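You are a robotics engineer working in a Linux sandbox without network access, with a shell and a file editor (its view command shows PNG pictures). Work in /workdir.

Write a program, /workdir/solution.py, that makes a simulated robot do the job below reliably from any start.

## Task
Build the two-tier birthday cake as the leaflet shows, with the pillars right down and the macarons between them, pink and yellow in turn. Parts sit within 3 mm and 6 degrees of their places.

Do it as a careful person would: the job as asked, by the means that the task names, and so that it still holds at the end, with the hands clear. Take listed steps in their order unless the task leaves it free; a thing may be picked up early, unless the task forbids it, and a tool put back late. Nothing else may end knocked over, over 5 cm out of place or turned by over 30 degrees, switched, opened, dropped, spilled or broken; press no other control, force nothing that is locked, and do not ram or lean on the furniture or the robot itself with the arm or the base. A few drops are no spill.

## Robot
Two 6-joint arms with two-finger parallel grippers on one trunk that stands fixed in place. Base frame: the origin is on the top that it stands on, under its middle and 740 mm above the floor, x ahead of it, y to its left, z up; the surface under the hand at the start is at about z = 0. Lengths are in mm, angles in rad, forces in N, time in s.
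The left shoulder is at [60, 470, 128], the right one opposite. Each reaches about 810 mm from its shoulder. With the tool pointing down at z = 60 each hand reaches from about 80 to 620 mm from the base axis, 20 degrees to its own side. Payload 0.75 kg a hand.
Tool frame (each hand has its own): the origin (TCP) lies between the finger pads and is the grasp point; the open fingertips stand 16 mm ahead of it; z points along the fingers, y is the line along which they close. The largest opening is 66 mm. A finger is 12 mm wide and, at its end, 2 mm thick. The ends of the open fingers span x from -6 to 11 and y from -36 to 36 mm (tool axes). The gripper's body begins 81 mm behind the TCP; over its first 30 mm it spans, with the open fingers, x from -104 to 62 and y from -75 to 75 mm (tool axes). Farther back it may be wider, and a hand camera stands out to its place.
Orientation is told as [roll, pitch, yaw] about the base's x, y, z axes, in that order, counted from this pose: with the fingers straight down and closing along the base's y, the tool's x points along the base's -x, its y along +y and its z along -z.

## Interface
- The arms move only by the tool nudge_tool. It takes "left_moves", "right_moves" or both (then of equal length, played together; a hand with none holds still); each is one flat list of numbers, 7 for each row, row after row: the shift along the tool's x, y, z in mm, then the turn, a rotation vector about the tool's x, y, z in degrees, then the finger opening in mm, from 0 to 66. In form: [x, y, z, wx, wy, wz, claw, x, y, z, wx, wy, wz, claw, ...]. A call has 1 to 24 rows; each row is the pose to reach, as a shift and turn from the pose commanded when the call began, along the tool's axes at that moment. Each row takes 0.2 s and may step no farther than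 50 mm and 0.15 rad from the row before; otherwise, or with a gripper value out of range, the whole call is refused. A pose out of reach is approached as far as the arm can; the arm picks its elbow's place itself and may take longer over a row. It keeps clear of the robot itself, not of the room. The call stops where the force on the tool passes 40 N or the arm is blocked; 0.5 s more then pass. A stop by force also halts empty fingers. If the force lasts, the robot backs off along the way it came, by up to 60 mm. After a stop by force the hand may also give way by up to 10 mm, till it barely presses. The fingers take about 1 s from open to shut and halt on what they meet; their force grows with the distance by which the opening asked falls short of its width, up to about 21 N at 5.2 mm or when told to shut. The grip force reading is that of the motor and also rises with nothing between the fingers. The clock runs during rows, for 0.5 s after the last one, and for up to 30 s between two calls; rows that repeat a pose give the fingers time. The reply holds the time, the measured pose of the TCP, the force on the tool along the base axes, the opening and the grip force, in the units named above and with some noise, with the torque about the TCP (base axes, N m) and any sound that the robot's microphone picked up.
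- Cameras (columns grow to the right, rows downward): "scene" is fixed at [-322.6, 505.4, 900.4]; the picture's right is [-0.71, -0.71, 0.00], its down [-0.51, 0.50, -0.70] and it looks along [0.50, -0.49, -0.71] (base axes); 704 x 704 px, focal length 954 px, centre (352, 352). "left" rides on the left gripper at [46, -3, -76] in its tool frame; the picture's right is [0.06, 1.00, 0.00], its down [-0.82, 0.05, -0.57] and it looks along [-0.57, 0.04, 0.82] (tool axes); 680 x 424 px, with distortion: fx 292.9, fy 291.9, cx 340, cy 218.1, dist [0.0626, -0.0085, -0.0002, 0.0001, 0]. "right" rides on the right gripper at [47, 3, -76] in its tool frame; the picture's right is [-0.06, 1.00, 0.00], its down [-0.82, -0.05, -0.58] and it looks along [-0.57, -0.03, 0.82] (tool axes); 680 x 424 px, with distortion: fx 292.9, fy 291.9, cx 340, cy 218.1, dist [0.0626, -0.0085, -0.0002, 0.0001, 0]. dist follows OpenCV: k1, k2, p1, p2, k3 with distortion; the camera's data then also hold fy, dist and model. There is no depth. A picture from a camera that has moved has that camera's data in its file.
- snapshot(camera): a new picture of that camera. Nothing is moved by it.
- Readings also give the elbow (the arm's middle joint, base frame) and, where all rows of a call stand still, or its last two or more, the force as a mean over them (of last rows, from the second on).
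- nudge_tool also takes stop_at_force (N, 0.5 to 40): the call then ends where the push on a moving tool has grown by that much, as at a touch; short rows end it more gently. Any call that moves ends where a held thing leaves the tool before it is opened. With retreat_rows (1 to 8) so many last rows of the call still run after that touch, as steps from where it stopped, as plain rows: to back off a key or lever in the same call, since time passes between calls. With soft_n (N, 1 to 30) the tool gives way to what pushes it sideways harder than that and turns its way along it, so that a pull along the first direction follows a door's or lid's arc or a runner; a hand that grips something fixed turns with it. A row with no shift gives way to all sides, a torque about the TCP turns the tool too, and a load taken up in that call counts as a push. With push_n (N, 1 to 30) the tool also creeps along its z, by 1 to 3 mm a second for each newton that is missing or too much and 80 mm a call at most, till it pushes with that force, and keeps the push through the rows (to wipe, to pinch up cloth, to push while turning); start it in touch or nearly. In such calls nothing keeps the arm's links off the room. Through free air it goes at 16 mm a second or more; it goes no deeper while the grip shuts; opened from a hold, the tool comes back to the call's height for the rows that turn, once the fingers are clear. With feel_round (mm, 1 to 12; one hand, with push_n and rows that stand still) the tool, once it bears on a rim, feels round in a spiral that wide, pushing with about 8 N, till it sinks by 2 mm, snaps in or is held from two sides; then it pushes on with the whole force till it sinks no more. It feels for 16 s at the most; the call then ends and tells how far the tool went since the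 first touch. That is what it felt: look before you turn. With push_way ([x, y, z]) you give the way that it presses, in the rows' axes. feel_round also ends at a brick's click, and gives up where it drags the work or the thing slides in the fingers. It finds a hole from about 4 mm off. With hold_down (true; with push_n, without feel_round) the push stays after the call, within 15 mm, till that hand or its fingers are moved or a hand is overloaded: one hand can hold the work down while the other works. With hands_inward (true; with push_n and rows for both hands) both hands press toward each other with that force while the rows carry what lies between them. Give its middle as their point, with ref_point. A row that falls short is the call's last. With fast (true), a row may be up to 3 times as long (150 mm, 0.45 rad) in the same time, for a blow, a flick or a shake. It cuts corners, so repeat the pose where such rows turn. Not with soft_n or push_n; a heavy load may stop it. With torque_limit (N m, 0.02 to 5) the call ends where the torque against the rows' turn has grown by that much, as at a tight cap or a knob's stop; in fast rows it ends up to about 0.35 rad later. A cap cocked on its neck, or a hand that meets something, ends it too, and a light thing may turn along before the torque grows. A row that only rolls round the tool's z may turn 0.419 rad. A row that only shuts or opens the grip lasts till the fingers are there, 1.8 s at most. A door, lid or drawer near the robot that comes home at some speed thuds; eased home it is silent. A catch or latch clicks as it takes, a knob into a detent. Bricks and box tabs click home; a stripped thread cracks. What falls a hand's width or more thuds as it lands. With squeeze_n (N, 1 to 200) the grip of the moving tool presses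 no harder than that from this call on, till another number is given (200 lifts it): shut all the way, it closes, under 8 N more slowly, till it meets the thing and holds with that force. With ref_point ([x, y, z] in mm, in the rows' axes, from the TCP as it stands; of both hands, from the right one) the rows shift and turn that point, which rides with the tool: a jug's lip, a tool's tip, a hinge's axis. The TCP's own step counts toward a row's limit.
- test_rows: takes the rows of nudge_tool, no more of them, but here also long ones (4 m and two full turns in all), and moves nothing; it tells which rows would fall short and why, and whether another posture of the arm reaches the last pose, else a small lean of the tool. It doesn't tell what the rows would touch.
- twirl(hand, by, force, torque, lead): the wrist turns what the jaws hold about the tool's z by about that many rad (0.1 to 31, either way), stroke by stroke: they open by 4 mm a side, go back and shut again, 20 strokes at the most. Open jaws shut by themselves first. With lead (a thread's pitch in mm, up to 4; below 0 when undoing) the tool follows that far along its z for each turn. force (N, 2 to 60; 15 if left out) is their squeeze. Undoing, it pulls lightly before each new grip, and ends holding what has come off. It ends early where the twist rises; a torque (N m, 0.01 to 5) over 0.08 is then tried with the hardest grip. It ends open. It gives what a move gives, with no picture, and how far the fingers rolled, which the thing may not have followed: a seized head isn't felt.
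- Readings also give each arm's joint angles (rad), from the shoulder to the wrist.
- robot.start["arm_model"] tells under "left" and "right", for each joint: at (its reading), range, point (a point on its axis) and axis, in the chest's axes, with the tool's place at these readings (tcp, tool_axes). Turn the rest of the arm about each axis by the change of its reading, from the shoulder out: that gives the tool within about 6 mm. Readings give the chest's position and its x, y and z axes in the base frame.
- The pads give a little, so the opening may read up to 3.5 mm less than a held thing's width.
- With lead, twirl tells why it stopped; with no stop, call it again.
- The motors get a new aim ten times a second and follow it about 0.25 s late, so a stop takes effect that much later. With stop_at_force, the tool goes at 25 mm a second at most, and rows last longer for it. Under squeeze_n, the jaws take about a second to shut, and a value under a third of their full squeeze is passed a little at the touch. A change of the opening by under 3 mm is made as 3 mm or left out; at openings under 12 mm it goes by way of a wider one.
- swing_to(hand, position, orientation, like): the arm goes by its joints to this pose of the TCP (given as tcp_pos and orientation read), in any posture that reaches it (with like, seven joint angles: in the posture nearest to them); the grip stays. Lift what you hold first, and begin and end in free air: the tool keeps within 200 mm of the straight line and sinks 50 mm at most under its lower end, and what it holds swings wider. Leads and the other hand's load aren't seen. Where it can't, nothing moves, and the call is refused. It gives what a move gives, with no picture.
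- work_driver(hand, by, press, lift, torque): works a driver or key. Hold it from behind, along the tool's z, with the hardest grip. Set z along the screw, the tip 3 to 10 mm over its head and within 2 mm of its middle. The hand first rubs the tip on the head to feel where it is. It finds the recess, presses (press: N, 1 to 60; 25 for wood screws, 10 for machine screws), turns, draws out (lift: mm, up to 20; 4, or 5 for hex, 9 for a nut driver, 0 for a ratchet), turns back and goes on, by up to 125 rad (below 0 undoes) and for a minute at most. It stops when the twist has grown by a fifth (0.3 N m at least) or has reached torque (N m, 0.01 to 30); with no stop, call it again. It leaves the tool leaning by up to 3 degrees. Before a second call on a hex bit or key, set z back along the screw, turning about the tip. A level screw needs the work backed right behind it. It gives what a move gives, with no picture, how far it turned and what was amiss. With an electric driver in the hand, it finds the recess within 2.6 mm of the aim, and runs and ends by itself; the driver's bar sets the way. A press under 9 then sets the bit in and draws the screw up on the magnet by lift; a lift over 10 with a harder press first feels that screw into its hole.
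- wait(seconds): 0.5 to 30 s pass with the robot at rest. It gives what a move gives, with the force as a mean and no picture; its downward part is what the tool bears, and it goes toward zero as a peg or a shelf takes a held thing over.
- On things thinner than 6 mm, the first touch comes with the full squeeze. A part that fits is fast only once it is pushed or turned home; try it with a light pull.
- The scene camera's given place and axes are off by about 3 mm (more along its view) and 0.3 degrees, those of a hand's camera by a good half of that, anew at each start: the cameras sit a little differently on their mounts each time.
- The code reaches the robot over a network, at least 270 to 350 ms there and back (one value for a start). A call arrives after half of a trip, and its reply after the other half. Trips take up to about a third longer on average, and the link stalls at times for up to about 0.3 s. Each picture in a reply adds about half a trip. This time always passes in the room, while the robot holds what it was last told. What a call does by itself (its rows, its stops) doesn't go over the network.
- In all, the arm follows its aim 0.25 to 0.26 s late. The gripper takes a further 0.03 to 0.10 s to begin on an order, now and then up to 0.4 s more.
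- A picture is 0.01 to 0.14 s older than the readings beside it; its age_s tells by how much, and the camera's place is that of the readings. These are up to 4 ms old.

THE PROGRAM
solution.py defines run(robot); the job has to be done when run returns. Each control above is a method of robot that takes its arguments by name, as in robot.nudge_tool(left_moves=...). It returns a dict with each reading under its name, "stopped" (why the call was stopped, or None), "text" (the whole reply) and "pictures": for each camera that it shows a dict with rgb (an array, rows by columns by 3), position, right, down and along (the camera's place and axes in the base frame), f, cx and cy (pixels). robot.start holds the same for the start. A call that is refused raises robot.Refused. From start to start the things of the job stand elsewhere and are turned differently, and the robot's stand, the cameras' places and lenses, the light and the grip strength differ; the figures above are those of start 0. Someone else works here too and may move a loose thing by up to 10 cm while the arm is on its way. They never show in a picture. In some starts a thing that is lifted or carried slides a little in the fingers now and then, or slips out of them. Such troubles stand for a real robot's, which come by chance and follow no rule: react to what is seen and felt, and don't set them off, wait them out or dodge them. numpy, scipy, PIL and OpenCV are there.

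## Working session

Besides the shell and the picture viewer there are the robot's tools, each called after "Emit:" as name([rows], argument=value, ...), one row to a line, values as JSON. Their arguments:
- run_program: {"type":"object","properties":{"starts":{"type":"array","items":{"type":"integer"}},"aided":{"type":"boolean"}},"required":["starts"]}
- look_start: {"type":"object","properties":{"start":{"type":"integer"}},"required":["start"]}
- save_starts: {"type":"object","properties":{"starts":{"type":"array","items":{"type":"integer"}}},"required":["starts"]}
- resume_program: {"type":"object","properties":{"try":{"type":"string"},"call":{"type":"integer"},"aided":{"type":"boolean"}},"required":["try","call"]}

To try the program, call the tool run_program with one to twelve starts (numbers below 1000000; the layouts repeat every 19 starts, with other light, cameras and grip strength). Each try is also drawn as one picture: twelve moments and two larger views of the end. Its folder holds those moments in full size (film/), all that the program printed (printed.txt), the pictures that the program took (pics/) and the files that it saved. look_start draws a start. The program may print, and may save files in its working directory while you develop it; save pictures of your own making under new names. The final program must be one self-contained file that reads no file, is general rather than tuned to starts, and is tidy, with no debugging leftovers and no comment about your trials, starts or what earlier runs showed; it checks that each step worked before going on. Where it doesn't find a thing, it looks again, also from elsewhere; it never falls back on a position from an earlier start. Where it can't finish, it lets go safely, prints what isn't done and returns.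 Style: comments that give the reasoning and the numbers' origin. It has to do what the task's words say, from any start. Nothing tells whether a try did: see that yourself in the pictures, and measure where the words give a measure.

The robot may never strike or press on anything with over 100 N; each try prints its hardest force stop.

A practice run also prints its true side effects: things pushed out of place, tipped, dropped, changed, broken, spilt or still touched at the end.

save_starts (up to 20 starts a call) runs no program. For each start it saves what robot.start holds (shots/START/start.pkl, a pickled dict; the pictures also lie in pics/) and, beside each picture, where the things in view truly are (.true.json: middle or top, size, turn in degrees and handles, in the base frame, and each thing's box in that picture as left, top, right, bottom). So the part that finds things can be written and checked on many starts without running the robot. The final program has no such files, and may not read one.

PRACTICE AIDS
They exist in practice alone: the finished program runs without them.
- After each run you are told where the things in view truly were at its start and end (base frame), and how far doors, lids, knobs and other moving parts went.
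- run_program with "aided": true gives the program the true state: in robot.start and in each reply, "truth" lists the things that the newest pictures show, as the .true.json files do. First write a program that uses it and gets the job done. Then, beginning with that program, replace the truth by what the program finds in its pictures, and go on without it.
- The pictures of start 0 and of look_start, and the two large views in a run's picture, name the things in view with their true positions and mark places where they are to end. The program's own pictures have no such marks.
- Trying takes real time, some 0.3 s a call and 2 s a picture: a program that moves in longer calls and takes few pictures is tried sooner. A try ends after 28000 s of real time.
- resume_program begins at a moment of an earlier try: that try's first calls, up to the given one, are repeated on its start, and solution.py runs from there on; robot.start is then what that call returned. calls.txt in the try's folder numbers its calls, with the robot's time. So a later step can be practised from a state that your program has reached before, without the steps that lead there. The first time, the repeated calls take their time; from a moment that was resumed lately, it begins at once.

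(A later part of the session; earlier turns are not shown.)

```bash
cd /workdir && cat src/10_geo.py src/20_arm.py
```

```text
import copy
import itertools

import cv2
import numpy as np
from scipy.spatial.distance import cdist
from scipy.spatial.transform import Rotation

# ------------------------------------------------------------------------------------------------
# Geometry. A pose is a 4 x 4 matrix; lengths are in mm.
# ------------------------------------------------------------------------------------------------

UP = np.array([0.0, 0.0, 1.0])
FINGERS_DOWN = np.diag([-1.0, 1.0, -1.0])      # the tool's axes at the orientation [0, 0, 0]
NONE = (-np.inf, None)                         # the score and the choice where there is no choice


def turn(vector):
    return cv2.Rodrigues(np.asarray(vector, float))[0]


def turn_of(matrix):
    return Rotation.from_matrix(matrix[:3, :3]).as_rotvec()


def pose(place=(0, 0, 0), axes=None):
    result = np.eye(4)
    result[:3, 3] = place
    if axes is not None:
        result[:3, :3] = axes
    return result


def inverse(frame):
    return pose(-frame[:3, :3].T @ frame[:3, 3], frame[:3, :3].T)


def apply(frame, points):
    return np.asarray(points, float) @ frame[:3, :3].T + frame[:3, 3]


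def shifted(frame, shift):
    return pose(frame[:3, 3] + shift, frame[:3, :3])


def small(six):
    """The pose of a shift (first three) and a rotation vector (last three)."""
    return pose(six[:3], turn(six[3:]))


def six_of(frame):
    return np.r_[frame[:3, 3], turn_of(frame)]


def about_z(angle):
    return turn(UP * angle)


def heading(angle):
    return np.array([np.cos(angle), np.sin(angle), 0.0])


def bearing(vector):
    return np.arctan2(vector[1], vector[0])


def wrap(angle, period=2 * np.pi):
    return (angle + period / 2) % period - period / 2


def length(vector):
    return float(np.linalg.norm(vector))


def unit(vector):
    return np.asarray(vector, float) / max(length(vector), 1e-9)


def squared_up(axes):
    """The rotation nearest to axes that were given with few digits."""
    left, _, right = np.linalg.svd(np.asarray(axes, float))
    return left @ right


def angle_about(axis, start, end):
    """The turn about the axis that brings one direction as near as can be to another."""
    return np.arctan2(axis @ np.cross(start, end), start @ end - (start @ axis) * (end @ axis))


def between(start, end, part):
    swing = turn_of(end[:3, :3] @ start[:3, :3].T)
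    return pose(start[:3, 3] + part * (end[:3, 3] - start[:3, 3]), turn(swing * part) @ start[:3, :3])


def tool_axes(yaw, lean=0.0):
    """Fingers down, closing across the heading `yaw`, their tips leaning toward it by `lean`."""
    return about_z(yaw) @ turn([0, -lean, 0]) @ FINGERS_DOWN


def best(choices):
    """The (score, choice) pair with the highest score."""
    return max([NONE, *choices], key=lambda choice: choice[0])


class Unknown:
    """A few numbers to be estimated: what they are expected to be, how surely, and the best value so far."""

    def __init__(self, expected, spread):
        self.expected, self.value = np.array(expected, float), np.array(expected, float)
        self.cov = np.diag(np.square(spread, dtype=float))

    @property
    def spread(self):
        return np.sqrt(np.diag(self.cov))


# ------------------------------------------------------------------------------------------------
# The arms
# ------------------------------------------------------------------------------------------------

JOINTS = [0, 1, 3, 4, 5, 6]       # of the seven angles in a reading, the third is no joint
WIDE_OPEN = 66.0
ASTRAY = 40.0                     # mm from where it should have come to; friction makes half of that at full reach
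# The elbow is straight at 0.2 rad and the wrist at 0; the last of the reach is kept for sag and corrections.
LEAST_ELBOW, LEAST_WRIST = 0.5, 0.18
FOLDED_ELBOW = 2.0                # only from here on can the hand come near to its own arm

# A joint comes to rest short of its command by its friction, and beyond it by its sag (rad, the
# sag per unit of Arm.load). These are starting values; each arm learns the rest as it moves.
FRICTION = np.array([5.0, 12.0, 8.0, 3.0, 3.0, 5.0]) * 1e-3
SAG = np.array([0.0, 2.8, 3.3, 15.0, 5.0, 0.0]) * 1e-3
# A joint is left alone where its move would shift the fingers by under about a quarter of a mm.
DEAD_BAND = np.array([0.5, 0.6, 0.8, 1.5, 1.5, 4.0]) * 1e-3

# How far an arm truly is from its readings: six joint offsets (rad, largest at the wrist), the
# give of shoulder, elbow and wrist under their load, the stand of its foot in x and y (mm), and the
# seat of the camera (the given "good half" of 3 mm and 0.3 degrees). The usual values are this
# robot's, as its cameras see it.
USUAL_CALIBRATION = np.r_[np.zeros(7), -0.0013, 0.005, np.zeros(3), -1.0, np.zeros(4)]
CALIBRATION_SPREAD = np.r_[np.radians([0.9, 0.7, 0.8, 2.0, 2.0, 3.0]), 0.001, 0.002, 0.008, 9.0, 3.5,
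                           1.5, 1.5, 2.0, np.radians([0.2, 0.2, 0.2])]


class Arm:
    """Kinematics of one arm, what it truly does, and what it was last told."""

    def __init__(self, side, start):
        model = start["arm_model"][side]
        chest = pose(start["chest position"], squared_up(np.transpose(start["chest axes"])))
        self.side = side
        self.points = apply(chest, np.array(model["point"])[JOINTS])
        self.axes = np.array([unit(chest[:3, :3] @ model["axis"][j]) for j in JOINTS])
        self.zero = np.array(model["at"])[JOINTS]
        self.limits = np.array(model["range"])[JOINTS]
        self.home = chest @ pose(model["tcp"], squared_up(np.transpose(model["tool_axes"])))
        self.shoulder = self.points[1]
        self.wrist = apply(inverse(self.home), self.points[4])
        self.calibration = Unknown(USUAL_CALIBRATION, CALIBRATION_SPREAD)
        self.bias = np.zeros(6)                 # what the last picture showed beyond the calibration
        self.opening = WIDE_OPEN
        self.held = None
        self.hold = None                        # the held part's pose in the tool's frame, and its spread
        self.gain = 1.0                         # what makes the work top grey in its camera
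        self.way = np.zeros(6)                  # the way that each joint last moved
        self.learned = np.zeros((2, 6))         # what the friction model misses, down and up
        self.shunned = []                       # the tool's poses at the setbacks of the present step
        self.read(start)
        self.command = self.angles.copy()
        self.mounts = []
        self.note_mount(start["pictures"][side])

    def read(self, reply):
        side = self.side
        axes = Rotation.from_euler("xyz", reply[side + "_orientation"]).as_matrix() @ FINGERS_DOWN
        self.read_pose = pose(reply[side + "_tcp_pos"], axes)
        # The tool's pose has more digits than the joint angles, so these are taken from it.
        self.angles = self.solve(self.read_pose, np.array(reply[side + "_joint angles"])[JOINTS], self.chain)
        self.force = np.array(reply[side + "_contact_force"])
        # Around a held thing the pads give, and the fingers stand wider than they read.
        self.gap = max(reply[side + "_opening"], self.held.shape.width + 1 if self.held else 0)
        self.read_gap = reply[side + "_opening"]

    def note_mount(self, picture):
        """The camera's given place on the hand, as the median over the pictures so far."""
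        self.mounts.append(six_of(inverse(self.read_pose) @ given_pose(picture)))
        self.mount = small(np.median(self.mounts, axis=0))

    def chain(self, angles):
        """The tool's pose, and a point and the axis of each joint."""
        axes, shift = np.eye(3), np.zeros(3)
        points, lines = np.empty((6, 3)), np.empty((6, 3))
        for j in range(6):
            points[j], lines[j] = axes @ self.points[j] + shift, axes @ self.axes[j]
            step = turn(lines[j] * (angles[j] - self.zero[j]))
            axes, shift = step @ axes, step @ (shift - points[j]) + points[j]
        return pose(shift, axes) @ self.home, points, lines

    def load(self, angles):
        """Gravity's torque on each joint, about in N m, from rough masses of arm and hand."""
        tool, points, lines = self.chain(angles)
        torque = np.zeros(6)
        for middle, mass, last in (((points[1] + points[2]) / 2, 0.8, 2), ((points[2] + points[4]) / 2, 0.7, 3),
                                   (apply(tool, [0, 0, -120]), 0.8, 6)):
            arms = middle - points[:last]
            torque[:last] += mass * (lines[:last, 1] * arms[:, 0] - lines[:last, 0] * arms[:, 1]) / 100
        return torque

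    def offsets(self, angles):
        value = self.calibration.value
        return value[:6] + np.array([0, value[6], value[7], value[8], value[8], 0]) * self.load(angles)

    @property
    def stand(self):
        return np.r_[self.calibration.value[9:11], 0]

    def calibrated(self, angles):
        tool, points, lines = self.chain(angles + self.offsets(angles))
        return shifted(tool, self.stand), points + self.stand, lines

    def truly(self, angles):
        tool, points, lines = self.calibrated(angles)
        return tool @ small(self.bias), points, lines

    @property
    def tool(self):
        """Where the tool truly is."""
        return self.truly(self.angles)[0]

    @property
    def keeps_level(self):
        """The top tier only hangs in the fingers; an arm that has it must not swing about."""
        return self.held is not None and self.held.shape is TIER

    def frame(self, views=()):
        """The tool's pose as the arm's own view among these has it."""
        own = [view for view in views if view.arm is self]
        return own[0].tool if own else self.tool

    @property
    def camera(self):
        """The camera's true pose in the tool's frame."""
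        return self.mount @ small(self.calibration.value[11:])

    def solve(self, goal, seed, model=None):
        """Joint angles near the seed that bring the tool to the goal, or as near as they can."""
        angles = np.array(seed, float)
        weight = np.array([1, 1, 1, 200, 200, 200.0])
        for _ in range(30):
            tool, points, lines = (model or self.truly)(angles)
            miss = np.r_[goal[:3, 3] - tool[:3, 3], turn_of(goal[:3, :3] @ tool[:3, :3].T)] * weight
            if length(miss) < 0.02:
                break
            slope = np.vstack([np.cross(lines, tool[:3, 3] - points).T, lines.T]) * weight[:, None]
            step = np.linalg.solve(slope.T @ slope + np.eye(6), slope.T @ miss)
            angles = np.clip(angles + step * min(1, 0.4 / np.abs(step).max()), *self.limits.T)
        return angles

    def posture(self, goal):
        """The joint angles, elbow up, for a pose of the tool, in closed form; None where the arm is not at ease."""
        wrist = apply(goal, self.wrist) - self.shoulder - self.stand
        upper, fore = self.points[2] - self.shoulder, self.points[4] - self.points[2]
        if not 150 < length(wrist) < length(upper) + length(fore) or length(wrist[:2]) < 70:
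            return None
        bend = np.arccos((wrist @ wrist - upper @ upper - fore @ fore) / (2 * length(upper) * length(fore)))
        steps = np.zeros(6)
        steps[0] = angle_about(self.axes[0], upper + fore, wrist)
        steps[2] = bend - angle_about(self.axes[2], upper, fore)
        swing, elbow = turn(self.axes[0] * steps[0]), turn(self.axes[2] * steps[2])
        steps[1] = angle_about(self.axes[1], upper + elbow @ fore, swing.T @ wrist)
        rest = (swing @ turn(self.axes[1] * steps[1]) @ elbow).T @ goal[:3, :3] @ self.home[:3, :3].T
        steps[4] = np.arccos(np.clip(self.axes[3] @ rest @ self.axes[5], -1, 1)) - self.zero[4]
        pitch = turn(self.axes[4] * steps[4])
        steps[3] = angle_about(self.axes[3], pitch @ self.axes[5], rest @ self.axes[5])
        rest = (turn(self.axes[3] * steps[3]) @ pitch).T @ rest
        steps[5] = angle_about(self.axes[5], self.axes[4], rest @ self.axes[4])
        angles = wrap(self.zero + steps)
        angles -= self.offsets(angles)
        return angles if self.at_ease(angles) else None

    def at_ease(self, angles, margin=0.12):
        """Clear of the joints' ends, and of a straight elbow or wrist, where joints swing wildly."""
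        inside = (angles > self.limits[:, 0] + margin) & (angles < self.limits[:, 1] - margin)
        return inside.all() and angles[2] > LEAST_ELBOW + margin and angles[4] > LEAST_WRIST + margin

    def own_gap(self, angles):
        """The hand's way to where the robot may halt it before its own foot and upper arm; sizes from test_rows."""
        if angles[2] < FOLDED_ELBOW:
            return np.inf
        tool, points, _ = self.chain(angles)
        balls = moved(tool, np.vstack([HAND_BALLS * [1, 1, 1, 1.4], hand_balls(WIDE_OPEN)[::9]]))
        foot = outside(np.linalg.norm(balls[:, :2] - self.shoulder[:2], axis=1) - 116, balls[:, 2] - 100)
        upper_arm = cdist(balls[:, :3], np.linspace(points[1], points[2], 12)).min(axis=1) - 60
        return (np.minimum(foot, upper_arm) - balls[:, 3]).min()

    def line(self, corners, seed=None):
        """The postures along straight lines through these poses, from the seed's posture on."""
        postures = [self.angles if seed is None else seed]
        start = self.truly(postures[0])[0]
        for end in corners:
            count = int(span(start, end) / 20) + 1
            for k in range(count):
                postures.append(self.solve(between(start, end, (k + 1) / count), postures[-1]))
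            start = end
        return postures

    def paced(self, postures, step):
        """Postures along a way, the tool at most `step` mm on from each to the next, easing in and out."""
        fine = np.vstack([postures[0]] + [np.linspace(a, b, int(np.abs(b - a).max() / 0.1) + 2)[1:]
                                          for a, b in zip(postures, postures[1:])])
        tools = [self.chain(angles)[0] for angles in fine]
        legs = np.maximum([span(a, b) for a, b in zip(tools, tools[1:])], 180 * np.abs(np.diff(fine, axis=0)).max(1))
        marks = np.r_[0, np.cumsum(legs + 1e-6)]
        count = int(np.ceil(marks[-1] / step))
        speeds = np.r_[0.5, np.ones(count - 1), 0.6, 0.25] if count > 1 else np.ones(1 + (marks[-1] > 5))
        ways = np.cumsum(speeds) / speeds.sum() * marks[-1]
        return np.transpose([np.interp(ways, marks, column) for column in fine.T])

    def lead(self, angles, way):
        """How far the command has to be ahead of these angles for a joint that moves this way."""
        learned = np.where(way > 0, self.learned[1], np.where(way < 0, self.learned[0], self.learned.mean(0)))
        return FRICTION * way - SAG * self.load(angles) + learned

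    def commands(self, postures):
        """The joint commands under which the arm goes through these postures."""
        aim, way = self.angles.copy(), self.way.copy()
        # A joint that goes on the same way keeps the lead that it has now: if it stuck short of
        # its last aim, it is thereby pushed harder.
        rest = np.clip(self.command - aim - self.lead(aim, way),
                       -0.6 * FRICTION - 0.004 * (way < 0), 0.6 * FRICTION + 0.004 * (way >= 0))
        result = []
        for wanted in postures:
            step = wanted - aim
            moves = np.abs(step) > DEAD_BAND
            rest = np.where(moves & (np.sign(step) != way), 0.0, rest * np.exp(-np.abs(step) / 0.2))
            way, aim = np.where(moves, np.sign(step), way), np.where(moves, wanted, aim)
            result.append(aim + self.lead(aim, way) + rest)
        return result, way

    def learn(self, before):
        """After a free move: note how much lead the joints that did move have turned out to need."""
        miss = self.command - self.angles - self.lead(self.angles, self.way)
        for j in np.flatnonzero(np.abs(self.angles - before) > 0.006):
            self.learned[int(self.way[j] > 0), j] += 0.3 * np.clip(miss[j], -FRICTION[j], FRICTION[j])


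def given_pose(picture):
    return pose(picture["position"], squared_up(np.transpose([picture["right"], picture["down"], picture["along"]])))


def span(start, end):
    """The way between two poses in mm; a turn counts as the arc of a point 280 mm out."""
    return max(length(end[:3, 3] - start[:3, 3]), 280 * length(turn_of(inverse(start) @ end)))


class Body:
    """Both arms: turns true poses into rows, and pictures into views."""

    def __init__(self, robot):
        self.robot = robot
        self.left, self.right = self.arms = Arm("left", robot.start), Arm("right", robot.start)

    def other(self, arm):
        return self.right if arm is self.left else self.left

    def take(self, reply):
        for arm in self.arms:
            arm.read(reply)
        return reply

    def anchor(self, arm):
        """Rows count from the commanded pose, which no reading tells; a swing to the spot sets it."""
        arm.way = np.zeros(6)
        arm.command = arm.angles + arm.lead(arm.angles, arm.way)
        goal = arm.chain(arm.command)[0]
        orientation = Rotation.from_matrix(goal[:3, :3] @ FINGERS_DOWN).as_euler("xyz")
        try:
            self.take(self.robot.swing_to(hand=arm.side, position=goal[:3, 3].tolist(), orientation=orientation.tolist(),
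                                          like=np.insert(arm.angles, 2, 0.0).tolist()))
        except self.robot.Refused:
            # It refuses in touch with things. After a stop there, the robot counts from the measured pose.
            arm.command = arm.angles.copy()

    def play(self, arm, commands, **options):
        """Sends an arm's joint commands as rows. Returns whether they ran to the end."""
        rows = [arm.command]
        for command in commands:
            # A row may step 50 mm and 0.15 rad at most.
            jump = inverse(arm.chain(rows[-1])[0]) @ arm.chain(command)[0]
            parts = int(max(length(jump[:3, 3]) / 46, length(turn_of(jump)) / 0.138)) + 1
            rows += list(np.linspace(rows[-1], command, parts + 1)[1:])
        for batch in np.array_split(rows[1:], -(-len(rows[1:]) // 24)):
            shifts = [inverse(arm.chain(arm.command)[0]) @ arm.chain(row)[0] for row in batch]
            moves = [float(v) for shift in shifts for v in (*shift[:3, 3], *np.degrees(turn_of(shift)), arm.opening)]
            reply = self.take(self.robot.nudge_tool(**{arm.side + "_moves": moves}, **options))
            arm.command = batch[-1]
            sagged = arm.chain(arm.command - arm.lead(arm.angles, np.zeros(6)))[0]
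            if reply["stopped"] or "out of reach" in reply["text"] or span(arm.read_pose, sagged) > ASTRAY:
                dbg('   STOPPED', reply['stopped'], self.robot.n)
                self.anchor(arm)
                return False
        return True

    def follow(self, arm, legs, **options):
        """Takes an arm along legs of (postures, mm a row). Returns whether it ran to the end."""
        before = arm.angles
        plan, arm.way = arm.commands(np.vstack([arm.paced(*leg) for leg in legs]))
        if not self.play(arm, plan, **options):
            return False
        arm.learn(before)
        return True

    def move(self, arm, *corners, step=25.0, **options):
        """Takes the true tool along straight lines through these poses."""
        return self.follow(arm, [(arm.line(corners), step)], **options)

    def settle(self, arm, goal, point=(0, 0, 0), sideways=0.8, upright=2.0, tries=5):
        """Corrects until a point of the tool is this near to its place. Returns what is left."""
        for attempt in range(tries + 1):
            miss = apply(goal, point) - apply(arm.tool, point)
            if attempt == tries or (length(miss[:2]) <= sideways and abs(miss[2]) <= upright):
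                return miss
            self.move(arm, goal, step=12.0)

    def grip(self, arm, opening, **options):
        """Works the fingers alone. A limit on their squeeze lasts until another is given."""
        arm.opening = opening
        self.play(arm, [arm.command], **options)

    def look(self, arm):
        """A view with the robot masked out. What a hand holds is nearer than the other arm."""
        picture = self.robot.snapshot(camera=arm.side)["pictures"][arm.side]
        arm.note_mount(picture)
        view = View(picture, arm)
        for body in arm_bodies(arm, True) + ([] if arm.held else arm_bodies(self.other(arm), False)):
            view.cover(body)
        return view
```

```bash
cd /workdir && cat src/30_vision.py
```

```text
# ------------------------------------------------------------------------------------------------
# Seeing: a thing's outline is drawn into the pictures where it is believed to be, the true edges
# are sought across it, and the beliefs are corrected until both agree.
# ------------------------------------------------------------------------------------------------

# What a calibrated arm's pose may still be off by in one picture (mm, rad).
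VIEW_SPREAD = np.r_[0.8, 0.8, 0.8, np.radians([0.15, 0.15, 0.15])]
FATTER = 0.7      # px by which blur and shading may move all of a piece's edges outward or inward
NEAR = 150.0      # mm; from this near, the shapes' own errors of half a mm come to a pixel
SURE = np.r_[0.01, 0.01, 0.01, 1e-4, 1e-4, 1e-4, 1e-4]

# A colour's tint is the log of one channel over another (red, green, blue), and the least it can be.
TINTS = {"blue": (2, 0, 0.15), "pink": (0, 1, 0.08), "red": (0, 1, 0.25), "yellow": (1, 2, 0.13), "gold": (1, 2, 0.13),
         "wood": (0, 2, 0.12)}


class View:
    """A picture, with the means to go between its pixels and the base frame."""

    def __init__(self, picture, arm):
        self.arm = arm
        self.raw = picture["rgb"]
        self.height, self.width = self.raw.shape[:2]
        self.lens = np.array([[picture["f"], 0, picture["cx"] - 0.5],
                              [0, picture["fy"], picture["cy"] - 0.5], [0, 0, 1]])
        self.distortion = np.array(picture["dist"], float)
        # Its own error starts from the arm's last one, but is expected to be nil; else it would creep.
        self.error = Unknown(np.zeros(6), VIEW_SPREAD)
        self.error.value += arm.bias
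        self.blocked = np.zeros(self.raw.shape[:2], np.uint8)
        self.angles = arm.solve(given_pose(picture) @ inverse(arm.mount), arm.angles, arm.chain)
        self.gap = arm.gap
        self.cached = (None, None)
        self.balance(arm.gain)

    def balance(self, gain):
        self.rgb = cv2.GaussianBlur(self.raw.astype(np.float32), (0, 0), 0.6) * np.float32(gain)

    @property
    def tool(self):
        key = self.arm.calibration.value.tobytes()
        if self.cached[0] != key:
            self.cached = (key, self.arm.calibrated(self.angles)[0])
        return self.cached[1] @ small(self.error.value)

    @property
    def camera(self):
        return self.tool @ self.arm.camera

    def pixels(self, local):
        """Pixels of points in the camera's frame; NaN far outside of its field."""
        flat = local[..., :2] / np.maximum(local[..., 2:], 1e-3)
        square = np.sum(flat ** 2, axis=-1, keepdims=True)
        flat = flat * np.where(square < 4, 1 + self.distortion[0] * square + self.distortion[1] * square ** 2, np.nan)
        return flat * self.lens.diagonal()[:2] + self.lens[:2, 2]

    def project(self, points):
        return self.pixels(apply(inverse(self.camera), points))

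    def cover(self, corners):
        """Marks what a convex body with these corners hides, with a rim of 2 px."""
        local = apply(inverse(self.camera), corners)
        if local[:, 2].max() < 3:
            return
        flat = cv2.convexHull((local[:, :2] / np.maximum(local[:, 2:], 3)).astype(np.float32))
        area, part = cv2.intersectConvexConvex(flat, np.float32([[-1.3, -0.9], [1.3, -0.9], [1.3, 0.9], [-1.3, 0.9]]))
        if area > 0:
            border = np.linspace(part[:, 0], np.roll(part[:, 0], -1, axis=0), 8, axis=1).reshape(-1, 2)
            border = self.pixels(np.c_[border, np.ones(len(border))]).round().astype(np.int32)
            cv2.fillPoly(self.blocked, [border], 1)
            cv2.polylines(self.blocked, [border], True, 1, 4)

    def without(self, things):
        """The same view with these things masked out."""
        view = copy.copy(self)
        view.blocked = self.blocked.copy()
        for thing in things:
            for seat, (half_x, half_y, rounding, half_height) in thing.shape.solids:
                corners = cuboid(half_x, half_y, -half_height, half_height)[:, None] + ring(rounding, 0, 16)
                view.cover(apply(thing.frame() @ seat, corners.reshape(-1, 3)))
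        return view

    def shows(self, pixels, margin=3):
        """Which pixels lie in the picture and not behind the robot."""
        pixels = np.nan_to_num(pixels, nan=-99)
        x, y = pixels[..., 0], pixels[..., 1]
        inside = (x >= margin) & (y >= margin) & (x < self.width - 1 - margin) & (y < self.height - 1 - margin)
        rows, columns = np.clip(y, 0, self.height - 1).astype(int), np.clip(x, 0, self.width - 1).astype(int)
        return inside & (self.blocked[rows, columns] == 0)

    def sample(self, pixels, image=None):
        image = self.rgb if image is None else image
        flat = np.nan_to_num(pixels, nan=-99).astype(np.float32).reshape(-1, 2)
        padded = np.resize(flat, (-(-len(flat) // 512), 512, 2))
        values = cv2.remap(image, padded, None, cv2.INTER_LINEAR, borderMode=cv2.BORDER_REPLICATE)
        return values.reshape(-1, *image.shape[2:])[:len(flat)].reshape(*pixels.shape[:-1], *image.shape[2:])


def ramp(value, low, high):
    return np.clip((value - low) / (high - low), 0, 1)


def likeness(kind, rgb):
    """From 0 to 1: how much colours look like a kind of thing, the work top being grey at 128."""
    red, green, blue = (rgb[..., k] + 6 for k in range(3))
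    if kind == "blue":
        return ramp(blue / red, 1.25, 1.7)
    if kind == "sponge":          # the inside of a hole, from tan at its rim to black
        return np.maximum(ramp(red / blue, 1.05, 1.25), ramp(-green, -60, -40) * ramp(-blue / red, -1.3, -1.1))
    if kind == "white":
        return ramp(green, 150, 195) * ramp(-np.abs(np.log(red / blue)), -0.35, -0.22)
    if kind == "red":
        return ramp(red / green, 1.9, 2.6) * ramp(red, 50, 80)
    if kind == "pink":
        return ramp(red / green, 1.2, 1.42) * ramp(blue / green, 0.85, 1.0) * ramp(green, 45, 70)
    if kind == "yellow":
        return ramp(green / blue, 1.4, 1.9) * ramp(-red / green, -1.65, -1.45) * ramp(green, 45, 80)
    if kind == "gold":
        return ramp(green / blue, 1.25, 1.6) * ramp(red / green, 1.0, 1.1)
    if kind == "wood":
        return ramp(red / blue, 1.25, 1.5) * ramp(-red / green, -1.7, -1.5) * ramp(-green / blue, -2.1, -1.8)
    return ramp(-rgb.max(axis=-1), -85, -60)      # the robot's black


def edge_likeness(kind, inner, outer):
    """How much the colours on both sides of an edge look like the border of this kind of thing."""
    if kind == "sponge":
        blue, white = ramp(outer[..., 2] / (outer[..., 0] + 6), 1.0, 1.2), ramp(outer[..., 1], 130, 170)
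        shaded = ramp(outer[..., 2] / (inner[..., 2] + 6), 1.6, 2.4) * ramp(outer[..., 2] / (outer[..., 0] + 6), 0.7, 0.82)
        return likeness(kind, inner) * np.max([blue, white, shaded], axis=0) * ramp(outer[..., 2], 45, 65)
    if kind in ("white", "floor"):      # in the hand's shadow white is dark, but it still has no hue
        hue = np.log((inner[..., 0] + 6) / (inner[..., 2] + 6))
        brighter = ramp(inner[..., 1] / (outer[..., 1] + 1), 0.92, 1.08)
        neutral = ramp(inner[..., 1], 35, 60) * ramp(-np.abs(hue), -0.42, -0.28)
        paler = ramp(np.abs(np.log((outer[..., 0] + 6) / (outer[..., 2] + 6))) - np.abs(hue), 0.1, 0.25)
        return neutral * (np.maximum(0.5 + 0.3 * brighter, paler) if kind == "white" else 1 - brighter)
    if kind == "black":
        return likeness(kind, inner) * ramp(outer.max(axis=-1) / (inner.max(axis=-1) + 6), 1.2, 1.6)
    # Glare washes a colour out and shade darkens it, but its tint stays stronger than that beside it.
    # The shadow of a bright thing takes on its tint too, but is much darker.
    more, less, faint = TINTS[kind]
    inside, outside = (np.log((colour[..., more] + 6) / (colour[..., less] + 6)) for colour in (inner, outer))
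    stronger = ramp(inside - outside, faint / 2, 2 * faint) * (1 - 0.8 * likeness(kind, outer))
    shadow = ramp(inner[..., more] / (outer[..., more] + 6), 1.5, 2.2) * ramp(-outer[..., more], -90, -60)
    return ramp(inside, faint, 2 * faint) * ramp(inner[..., more] - inner[..., less], 8, 24) * np.maximum(stronger, shadow)


def ring(radius, height, count=32, middle=(0, 0)):
    angles = np.arange(count) * 2 * np.pi / count
    return np.c_[middle[0] + radius * np.cos(angles), middle[1] + radius * np.sin(angles), np.full(count, height)]


def turned(profile, count=32, middle=(0, 0)):
    """The corners of a convex round body with these (height, radius) pairs."""
    return np.vstack([ring(radius, height, count, middle) for height, radius in profile])


class Thing:
    """A shape and its pose: a rough one and an estimated correction.

    A thing that a hand holds, or that sits in another thing, has its pose in that holder's frame.
    The correction's seventh number is the share by which the thing is squashed along its z.
    """

    def __init__(self, shape, frame, holder=None):
        self.shape, self.pieces = shape, shape.pieces
        self.put(frame, holder)

    def put(self, frame, holder=None, squash=0.0):
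        self.holder = holder
        self.rough = inverse(holder.frame()) @ frame if holder else frame
        self.error = Unknown(np.r_[np.zeros(6), squash], SURE)

    def doubt(self, spread, axes=np.eye(3), pivot=(0, 0, 0)):
        """Keeps the pose, but lets it shift along these axes, and turn about them through its point `pivot`."""
        self.rough, squash = self.local, self.error.value[6]
        lever = np.eye(6)
        lever[:3, 3:] = np.cross(np.eye(3), pivot)
        ways = lever @ np.kron(np.eye(2), self.frame()[:3, :3].T @ axes)
        self.error = Unknown(np.r_[np.zeros(6), squash], np.r_[SURE[:6], 0.04 if squash > 0.01 else SURE[6]])
        self.error.cov[:6, :6] += ways @ np.diag(np.square(spread, dtype=float)) @ ways.T
        return self

    @property
    def local(self):
        return self.rough @ small(self.error.value[:6])

    @property
    def holders(self):
        """What it rides on, and what that rides on in turn."""
        return [self.holder] + getattr(self.holder, "holders", []) if self.holder else []

    def frame(self, views=()):
        return self.holder.frame(views) @ self.local if self.holder else self.local

    def drawn(self, views=()):
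        """Its frame, flattened by the squash, which leaves the level 8 mm up in place."""
        squash = self.error.value[6]
        return self.frame(views) @ pose(UP * 8 * squash, np.diag([1, 1, 1 - squash]))

    @property
    def place(self):
        return self.frame()[:3, 3]


def ahead_of(corners, depths, near=5.0):
    """The corners of what is left of a convex body in front of a camera."""
    ahead = depths > near
    behind, front = corners[~ahead], corners[ahead]
    pairs = np.argsort(cdist(behind, front), axis=1)[:, :3]
    parts = (near - depths[~ahead, None]) / (depths[ahead][pairs] - depths[~ahead, None])
    return np.vstack([front, (behind[:, None] + parts[..., None] * (front[pairs] - behind[:, None])).reshape(-1, 3)])


def outline(view, pieces, frame, spacing=3.5):
    """Points on the pieces' silhouette: where on the thing, their outward normals, their pieces."""
    to_camera = inverse(view.camera) @ frame
    hulls = []
    for number, (kind, corners) in enumerate(pieces):
        local = apply(to_camera, corners)
        edge_on = kind in ("sponge", "floor") and unit(local.mean(axis=0)) @ unit(to_camera[:3, 2]) > -0.27
        if local[:, 2].max() > 20 and not edge_on:
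            # The hull is taken without the lens's distortion, where straight edges are straight.
            corners = ahead_of(corners, local[:, 2])
            local = apply(to_camera, corners)
            flat = (local[:, :2] / local[:, 2:] * view.lens[0, 0]).astype(np.float32)
            order = cv2.convexHull(flat, returnPoints=False)[:, 0]
            hulls.append((number, kind, corners[order], flat[order], local[order, 2]))
    found = []
    for number, kind, corners, flat, depths in hulls:
        sides = np.roll(flat, -1, axis=0) - flat + 1e-6
        # The points are spread evenly over those parts of the hull's sides that lie in the picture.
        crossings = (np.array([[[-1]], [[1]]]) * view.lens[:2, 2] - flat) / sides
        enter = np.clip(crossings.min(axis=0).max(axis=1), 0, 1)
        leave = np.clip(crossings.max(axis=0).min(axis=1), enter, 1)
        marks = np.r_[0, np.cumsum(np.linalg.norm(sides, axis=1) * (leave - enter))]
        if marks[-1] < 2:
            continue
        count = int(np.clip(marks[-1] / spacing, 16, 160))
        ways = (np.arange(count) + 0.5) * marks[-1] / count
        side = np.searchsorted(marks, ways) - 1
        after = (side + 1) % len(flat)
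        part = enter[side] + (ways - marks[side]) / np.linalg.norm(sides[side], axis=1)
        spots = flat[side] + sides[side] * part[:, None]
        part = part * depths[side] / (part * depths[side] + (1 - part) * depths[after])
        points = corners[side] + (corners[after] - corners[side]) * part[:, None]
        normals = np.c_[sides[side, 1], -sides[side, 0]] / np.linalg.norm(sides[side], axis=1)[:, None]
        free = np.ones(count, bool)
        for other, other_kind, _, border, _ in hulls:
            if other != number and other_kind == kind:
                edges = np.roll(border, -1, axis=0) - border
                offsets = (spots + 1.5 * normals)[:, None] - border
                free &= ~(offsets[..., 0] * edges[:, 1] - offsets[..., 1] * edges[:, 0] < 0).all(axis=1)
        # The normals in the picture proper follow from a small step along the silhouette.
        local = apply(to_camera, points)
        along = view.pixels(local + np.c_[-normals[:, 1], normals[:, 0], np.zeros(count)] * 0.01) - view.pixels(local)
        normals = np.c_[along[:, 1], -along[:, 0]] / np.linalg.norm(along, axis=1)[:, None]
        free &= view.shows(view.pixels(local))
        found.append((points[free], normals[free], np.full(free.sum(), number)))
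    if not found:
        return np.zeros((0, 3)), np.zeros((0, 2)), np.zeros(0, int)
    return tuple(np.concatenate(column) for column in zip(*found))


def seek_edges(view, pixels, normals, kinds, reach):
    """The best edge within `reach` pixels along each normal, and whether there is one."""
    ways = np.arange(-reach - 3, reach + 3.01, 0.5)
    spots = pixels[:, None] + normals[:, None] * ways[:, None]
    colours, seen = view.sample(spots), view.shows(spots, 0)
    # The slope is taken over 2 px; the colours of both sides 2 px from the edge, past the blur.
    slope = np.linalg.norm(colours[:, 8:-4] - colours[:, 4:-8], axis=2)
    score = np.zeros_like(slope)
    for kind in set(kinds):
        rows = kinds == kind
        score[rows] = edge_likeness(kind, colours[rows, 2:-10], colours[rows, 10:-2])
    score *= np.sqrt(ramp(slope, 8, 70)) * seen[:, 2:-10] * seen[:, 10:-2] * (1 - 0.4 * (ways[6:-6] / reach) ** 2)
    score[:, 1:-1] *= (slope[:, 1:-1] >= slope[:, :-2]) & (slope[:, 1:-1] >= slope[:, 2:])
    # A facet can be a stronger edge than the border. So edges are favoured that agree on one shift of the whole outline.
    shifts = normals @ (np.mgrid[-10:11, -10:11].reshape(2, -1) * reach / 10)
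    spread = cv2.GaussianBlur(np.float32(np.pad(score, ((0, 0), (reach, reach)))), (0, 1), 1.2 + reach / 10)
    votes = np.take_along_axis(spread, np.int32(np.round(2 * shifts)) + 3 * reach, axis=1).sum(axis=0)
    favour = 0.25 + np.exp(-((ways[6:-6] - shifts[:, votes.argmax(), None]) / (1 + reach / 5)) ** 2)
    best = 1 + (score * favour)[:, 1:-1].argmax(axis=1)
    rows = np.arange(len(best))
    before, peak, after = slope[rows, best - 1], slope[rows, best], slope[rows, best + 1]
    way = ways[6:-6][best] + 0.25 * np.clip((before - after) / np.minimum(before - 2 * peak + after, -1e-6), -1, 1)
    return pixels + normals * way[:, None], score[rows, best] > 0.2


def fit(views, things, reaches=(8, 5, 3, 2), also=(), room=None):
    """Corrects the things' poses, the views' own errors and `also` by what the views show.

    Returns, for each thing and view, how many outline points of each piece were in sight (not
    hidden in the room) and how many of these lie on an edge of their kind.
    """
    unknowns = [view.error for view in views] + [thing.error for thing in things] + list(also)
    slots, size = {}, 0
    for unknown in unknowns:
        slots[unknown] = np.arange(size, size + len(unknown.value))
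        size += len(unknown.value)
    prior = np.concatenate([unknown.expected for unknown in unknowns])
    scale = np.concatenate([unknown.spread for unknown in unknowns])
    belief = np.zeros((size, size))
    for unknown, slot in slots.items():
        belief[np.ix_(slot, slot)] = np.linalg.inv(unknown.cov / np.outer(scale[slot], scale[slot]))
    tally = {}
    for reach in reaches:
        matches = []
        for view, thing in itertools.product(views, things):
            frame = thing.drawn(views)
            points, normals, numbers = outline(view, thing.pieces, frame)
            if room and len(points):
                open_to_view = room.in_sight(view.camera[:3, 3], apply(frame, points), thing)
                points, normals, numbers = points[open_to_view], normals[open_to_view], numbers[open_to_view]
            count = len(thing.pieces)
            tally[thing, view] = np.bincount(numbers, minlength=count), np.zeros(count, int)
            if len(points):
                kinds = np.array([thing.pieces[number][0] for number in numbers])
                edges, good = seek_edges(view, view.project(apply(frame, points)), normals, kinds, reach)
                if good.sum() >= 5:
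                    matches.append((view, thing, points[good], normals[good], edges[good], numbers[good]))
        for _ in range(2):
            normal = belief.copy()
            pull = belief @ ((prior - np.concatenate([unknown.value for unknown in unknowns])) / scale)
            for view, thing, points, normals, edges, numbers in matches:
                blur = np.hypot(0.8, NEAR / np.linalg.norm(apply(thing.drawn(views), points) - view.camera[:3, 3], axis=1))

                def misses():
                    spots = view.project(apply(thing.drawn(views), points))
                    return np.nan_to_num(np.sum((spots - edges) * normals, axis=1)) / blur

                involved = [view] + [other for other in views if other.arm is thing.holder is not None][:1]
                used = {v.error for v in involved} | {v.arm.calibration for v in involved}
                used |= {other.error for other in [thing] + thing.holders if other in things}
                miss, columns, slopes = misses(), [], []
                for unknown in (u for u in unknowns if u in used):
                    for k, column in enumerate(slots[unknown]):
                        unknown.value[k] += 0.01 * scale[column]
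                        slopes.append((misses() - miss) / 0.01)
                        unknown.value[k] -= 0.01 * scale[column]
                        columns.append(column)
                # Neighbouring edge points err alike, so each counts as if it were good to 1 px only.
                # What all the points of a piece miss in common is put down to its looking fatter.
                slopes, member, rest = np.array(slopes), numbers == np.arange(len(thing.pieces))[:, None], miss
                for _ in range(2):
                    weight = 1 / (1 + (rest / max(0.7, reach / 3)) ** 2)
                    common = member * weight / ((member @ weight)[:, None] + FATTER ** -2)
                    rest = miss - (common @ miss)[numbers]
                # A piece of which only a few points find an edge has most likely found that of something else.
                in_sight, borne_out = tally[thing, view]
                borne_out[:] = np.sum(member & (np.abs(rest) < 1.0), axis=1)
                weight *= ramp(member.sum(axis=1) / np.maximum(in_sight, 1), 0.2, 0.7)[numbers] ** 2
                normal[np.ix_(columns, columns)] += (slopes * weight) @ (slopes - (slopes @ common.T)[:, numbers]).T
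                pull[columns] -= slopes @ (weight * rest)
            step = np.linalg.solve(normal, pull) * scale
            for unknown, slot in slots.items():
                unknown.value += step[slot]
    cov = np.linalg.inv(normal) * np.outer(scale, scale)
    for unknown in unknowns[len(views):]:
        unknown.expected, unknown.cov = unknown.value.copy(), cov[np.ix_(slots[unknown], slots[unknown])]
    return tally


def agreement(tally, thing, unseen=0.0):
    """The share of a thing's outline in sight that the pictures bear out; `unseen` if little is in sight."""
    in_sight, borne_out = np.sum([np.sum(pair, axis=1) for (seen, _), pair in tally.items() if seen is thing], axis=0)
    return (borne_out + unseen * max(20 - in_sight, 0)) / max(in_sight, 20)


def best_agreement(tally, thing, unseen=0.0):
    """The same in the view that bears it out best; glare or the hand's shadow can spoil the others."""
    shares = [agreement({key: pair}, thing) for key, pair in tally.items() if key[0] is thing]
    return max(agreement(tally, thing, unseen), *shares)
```

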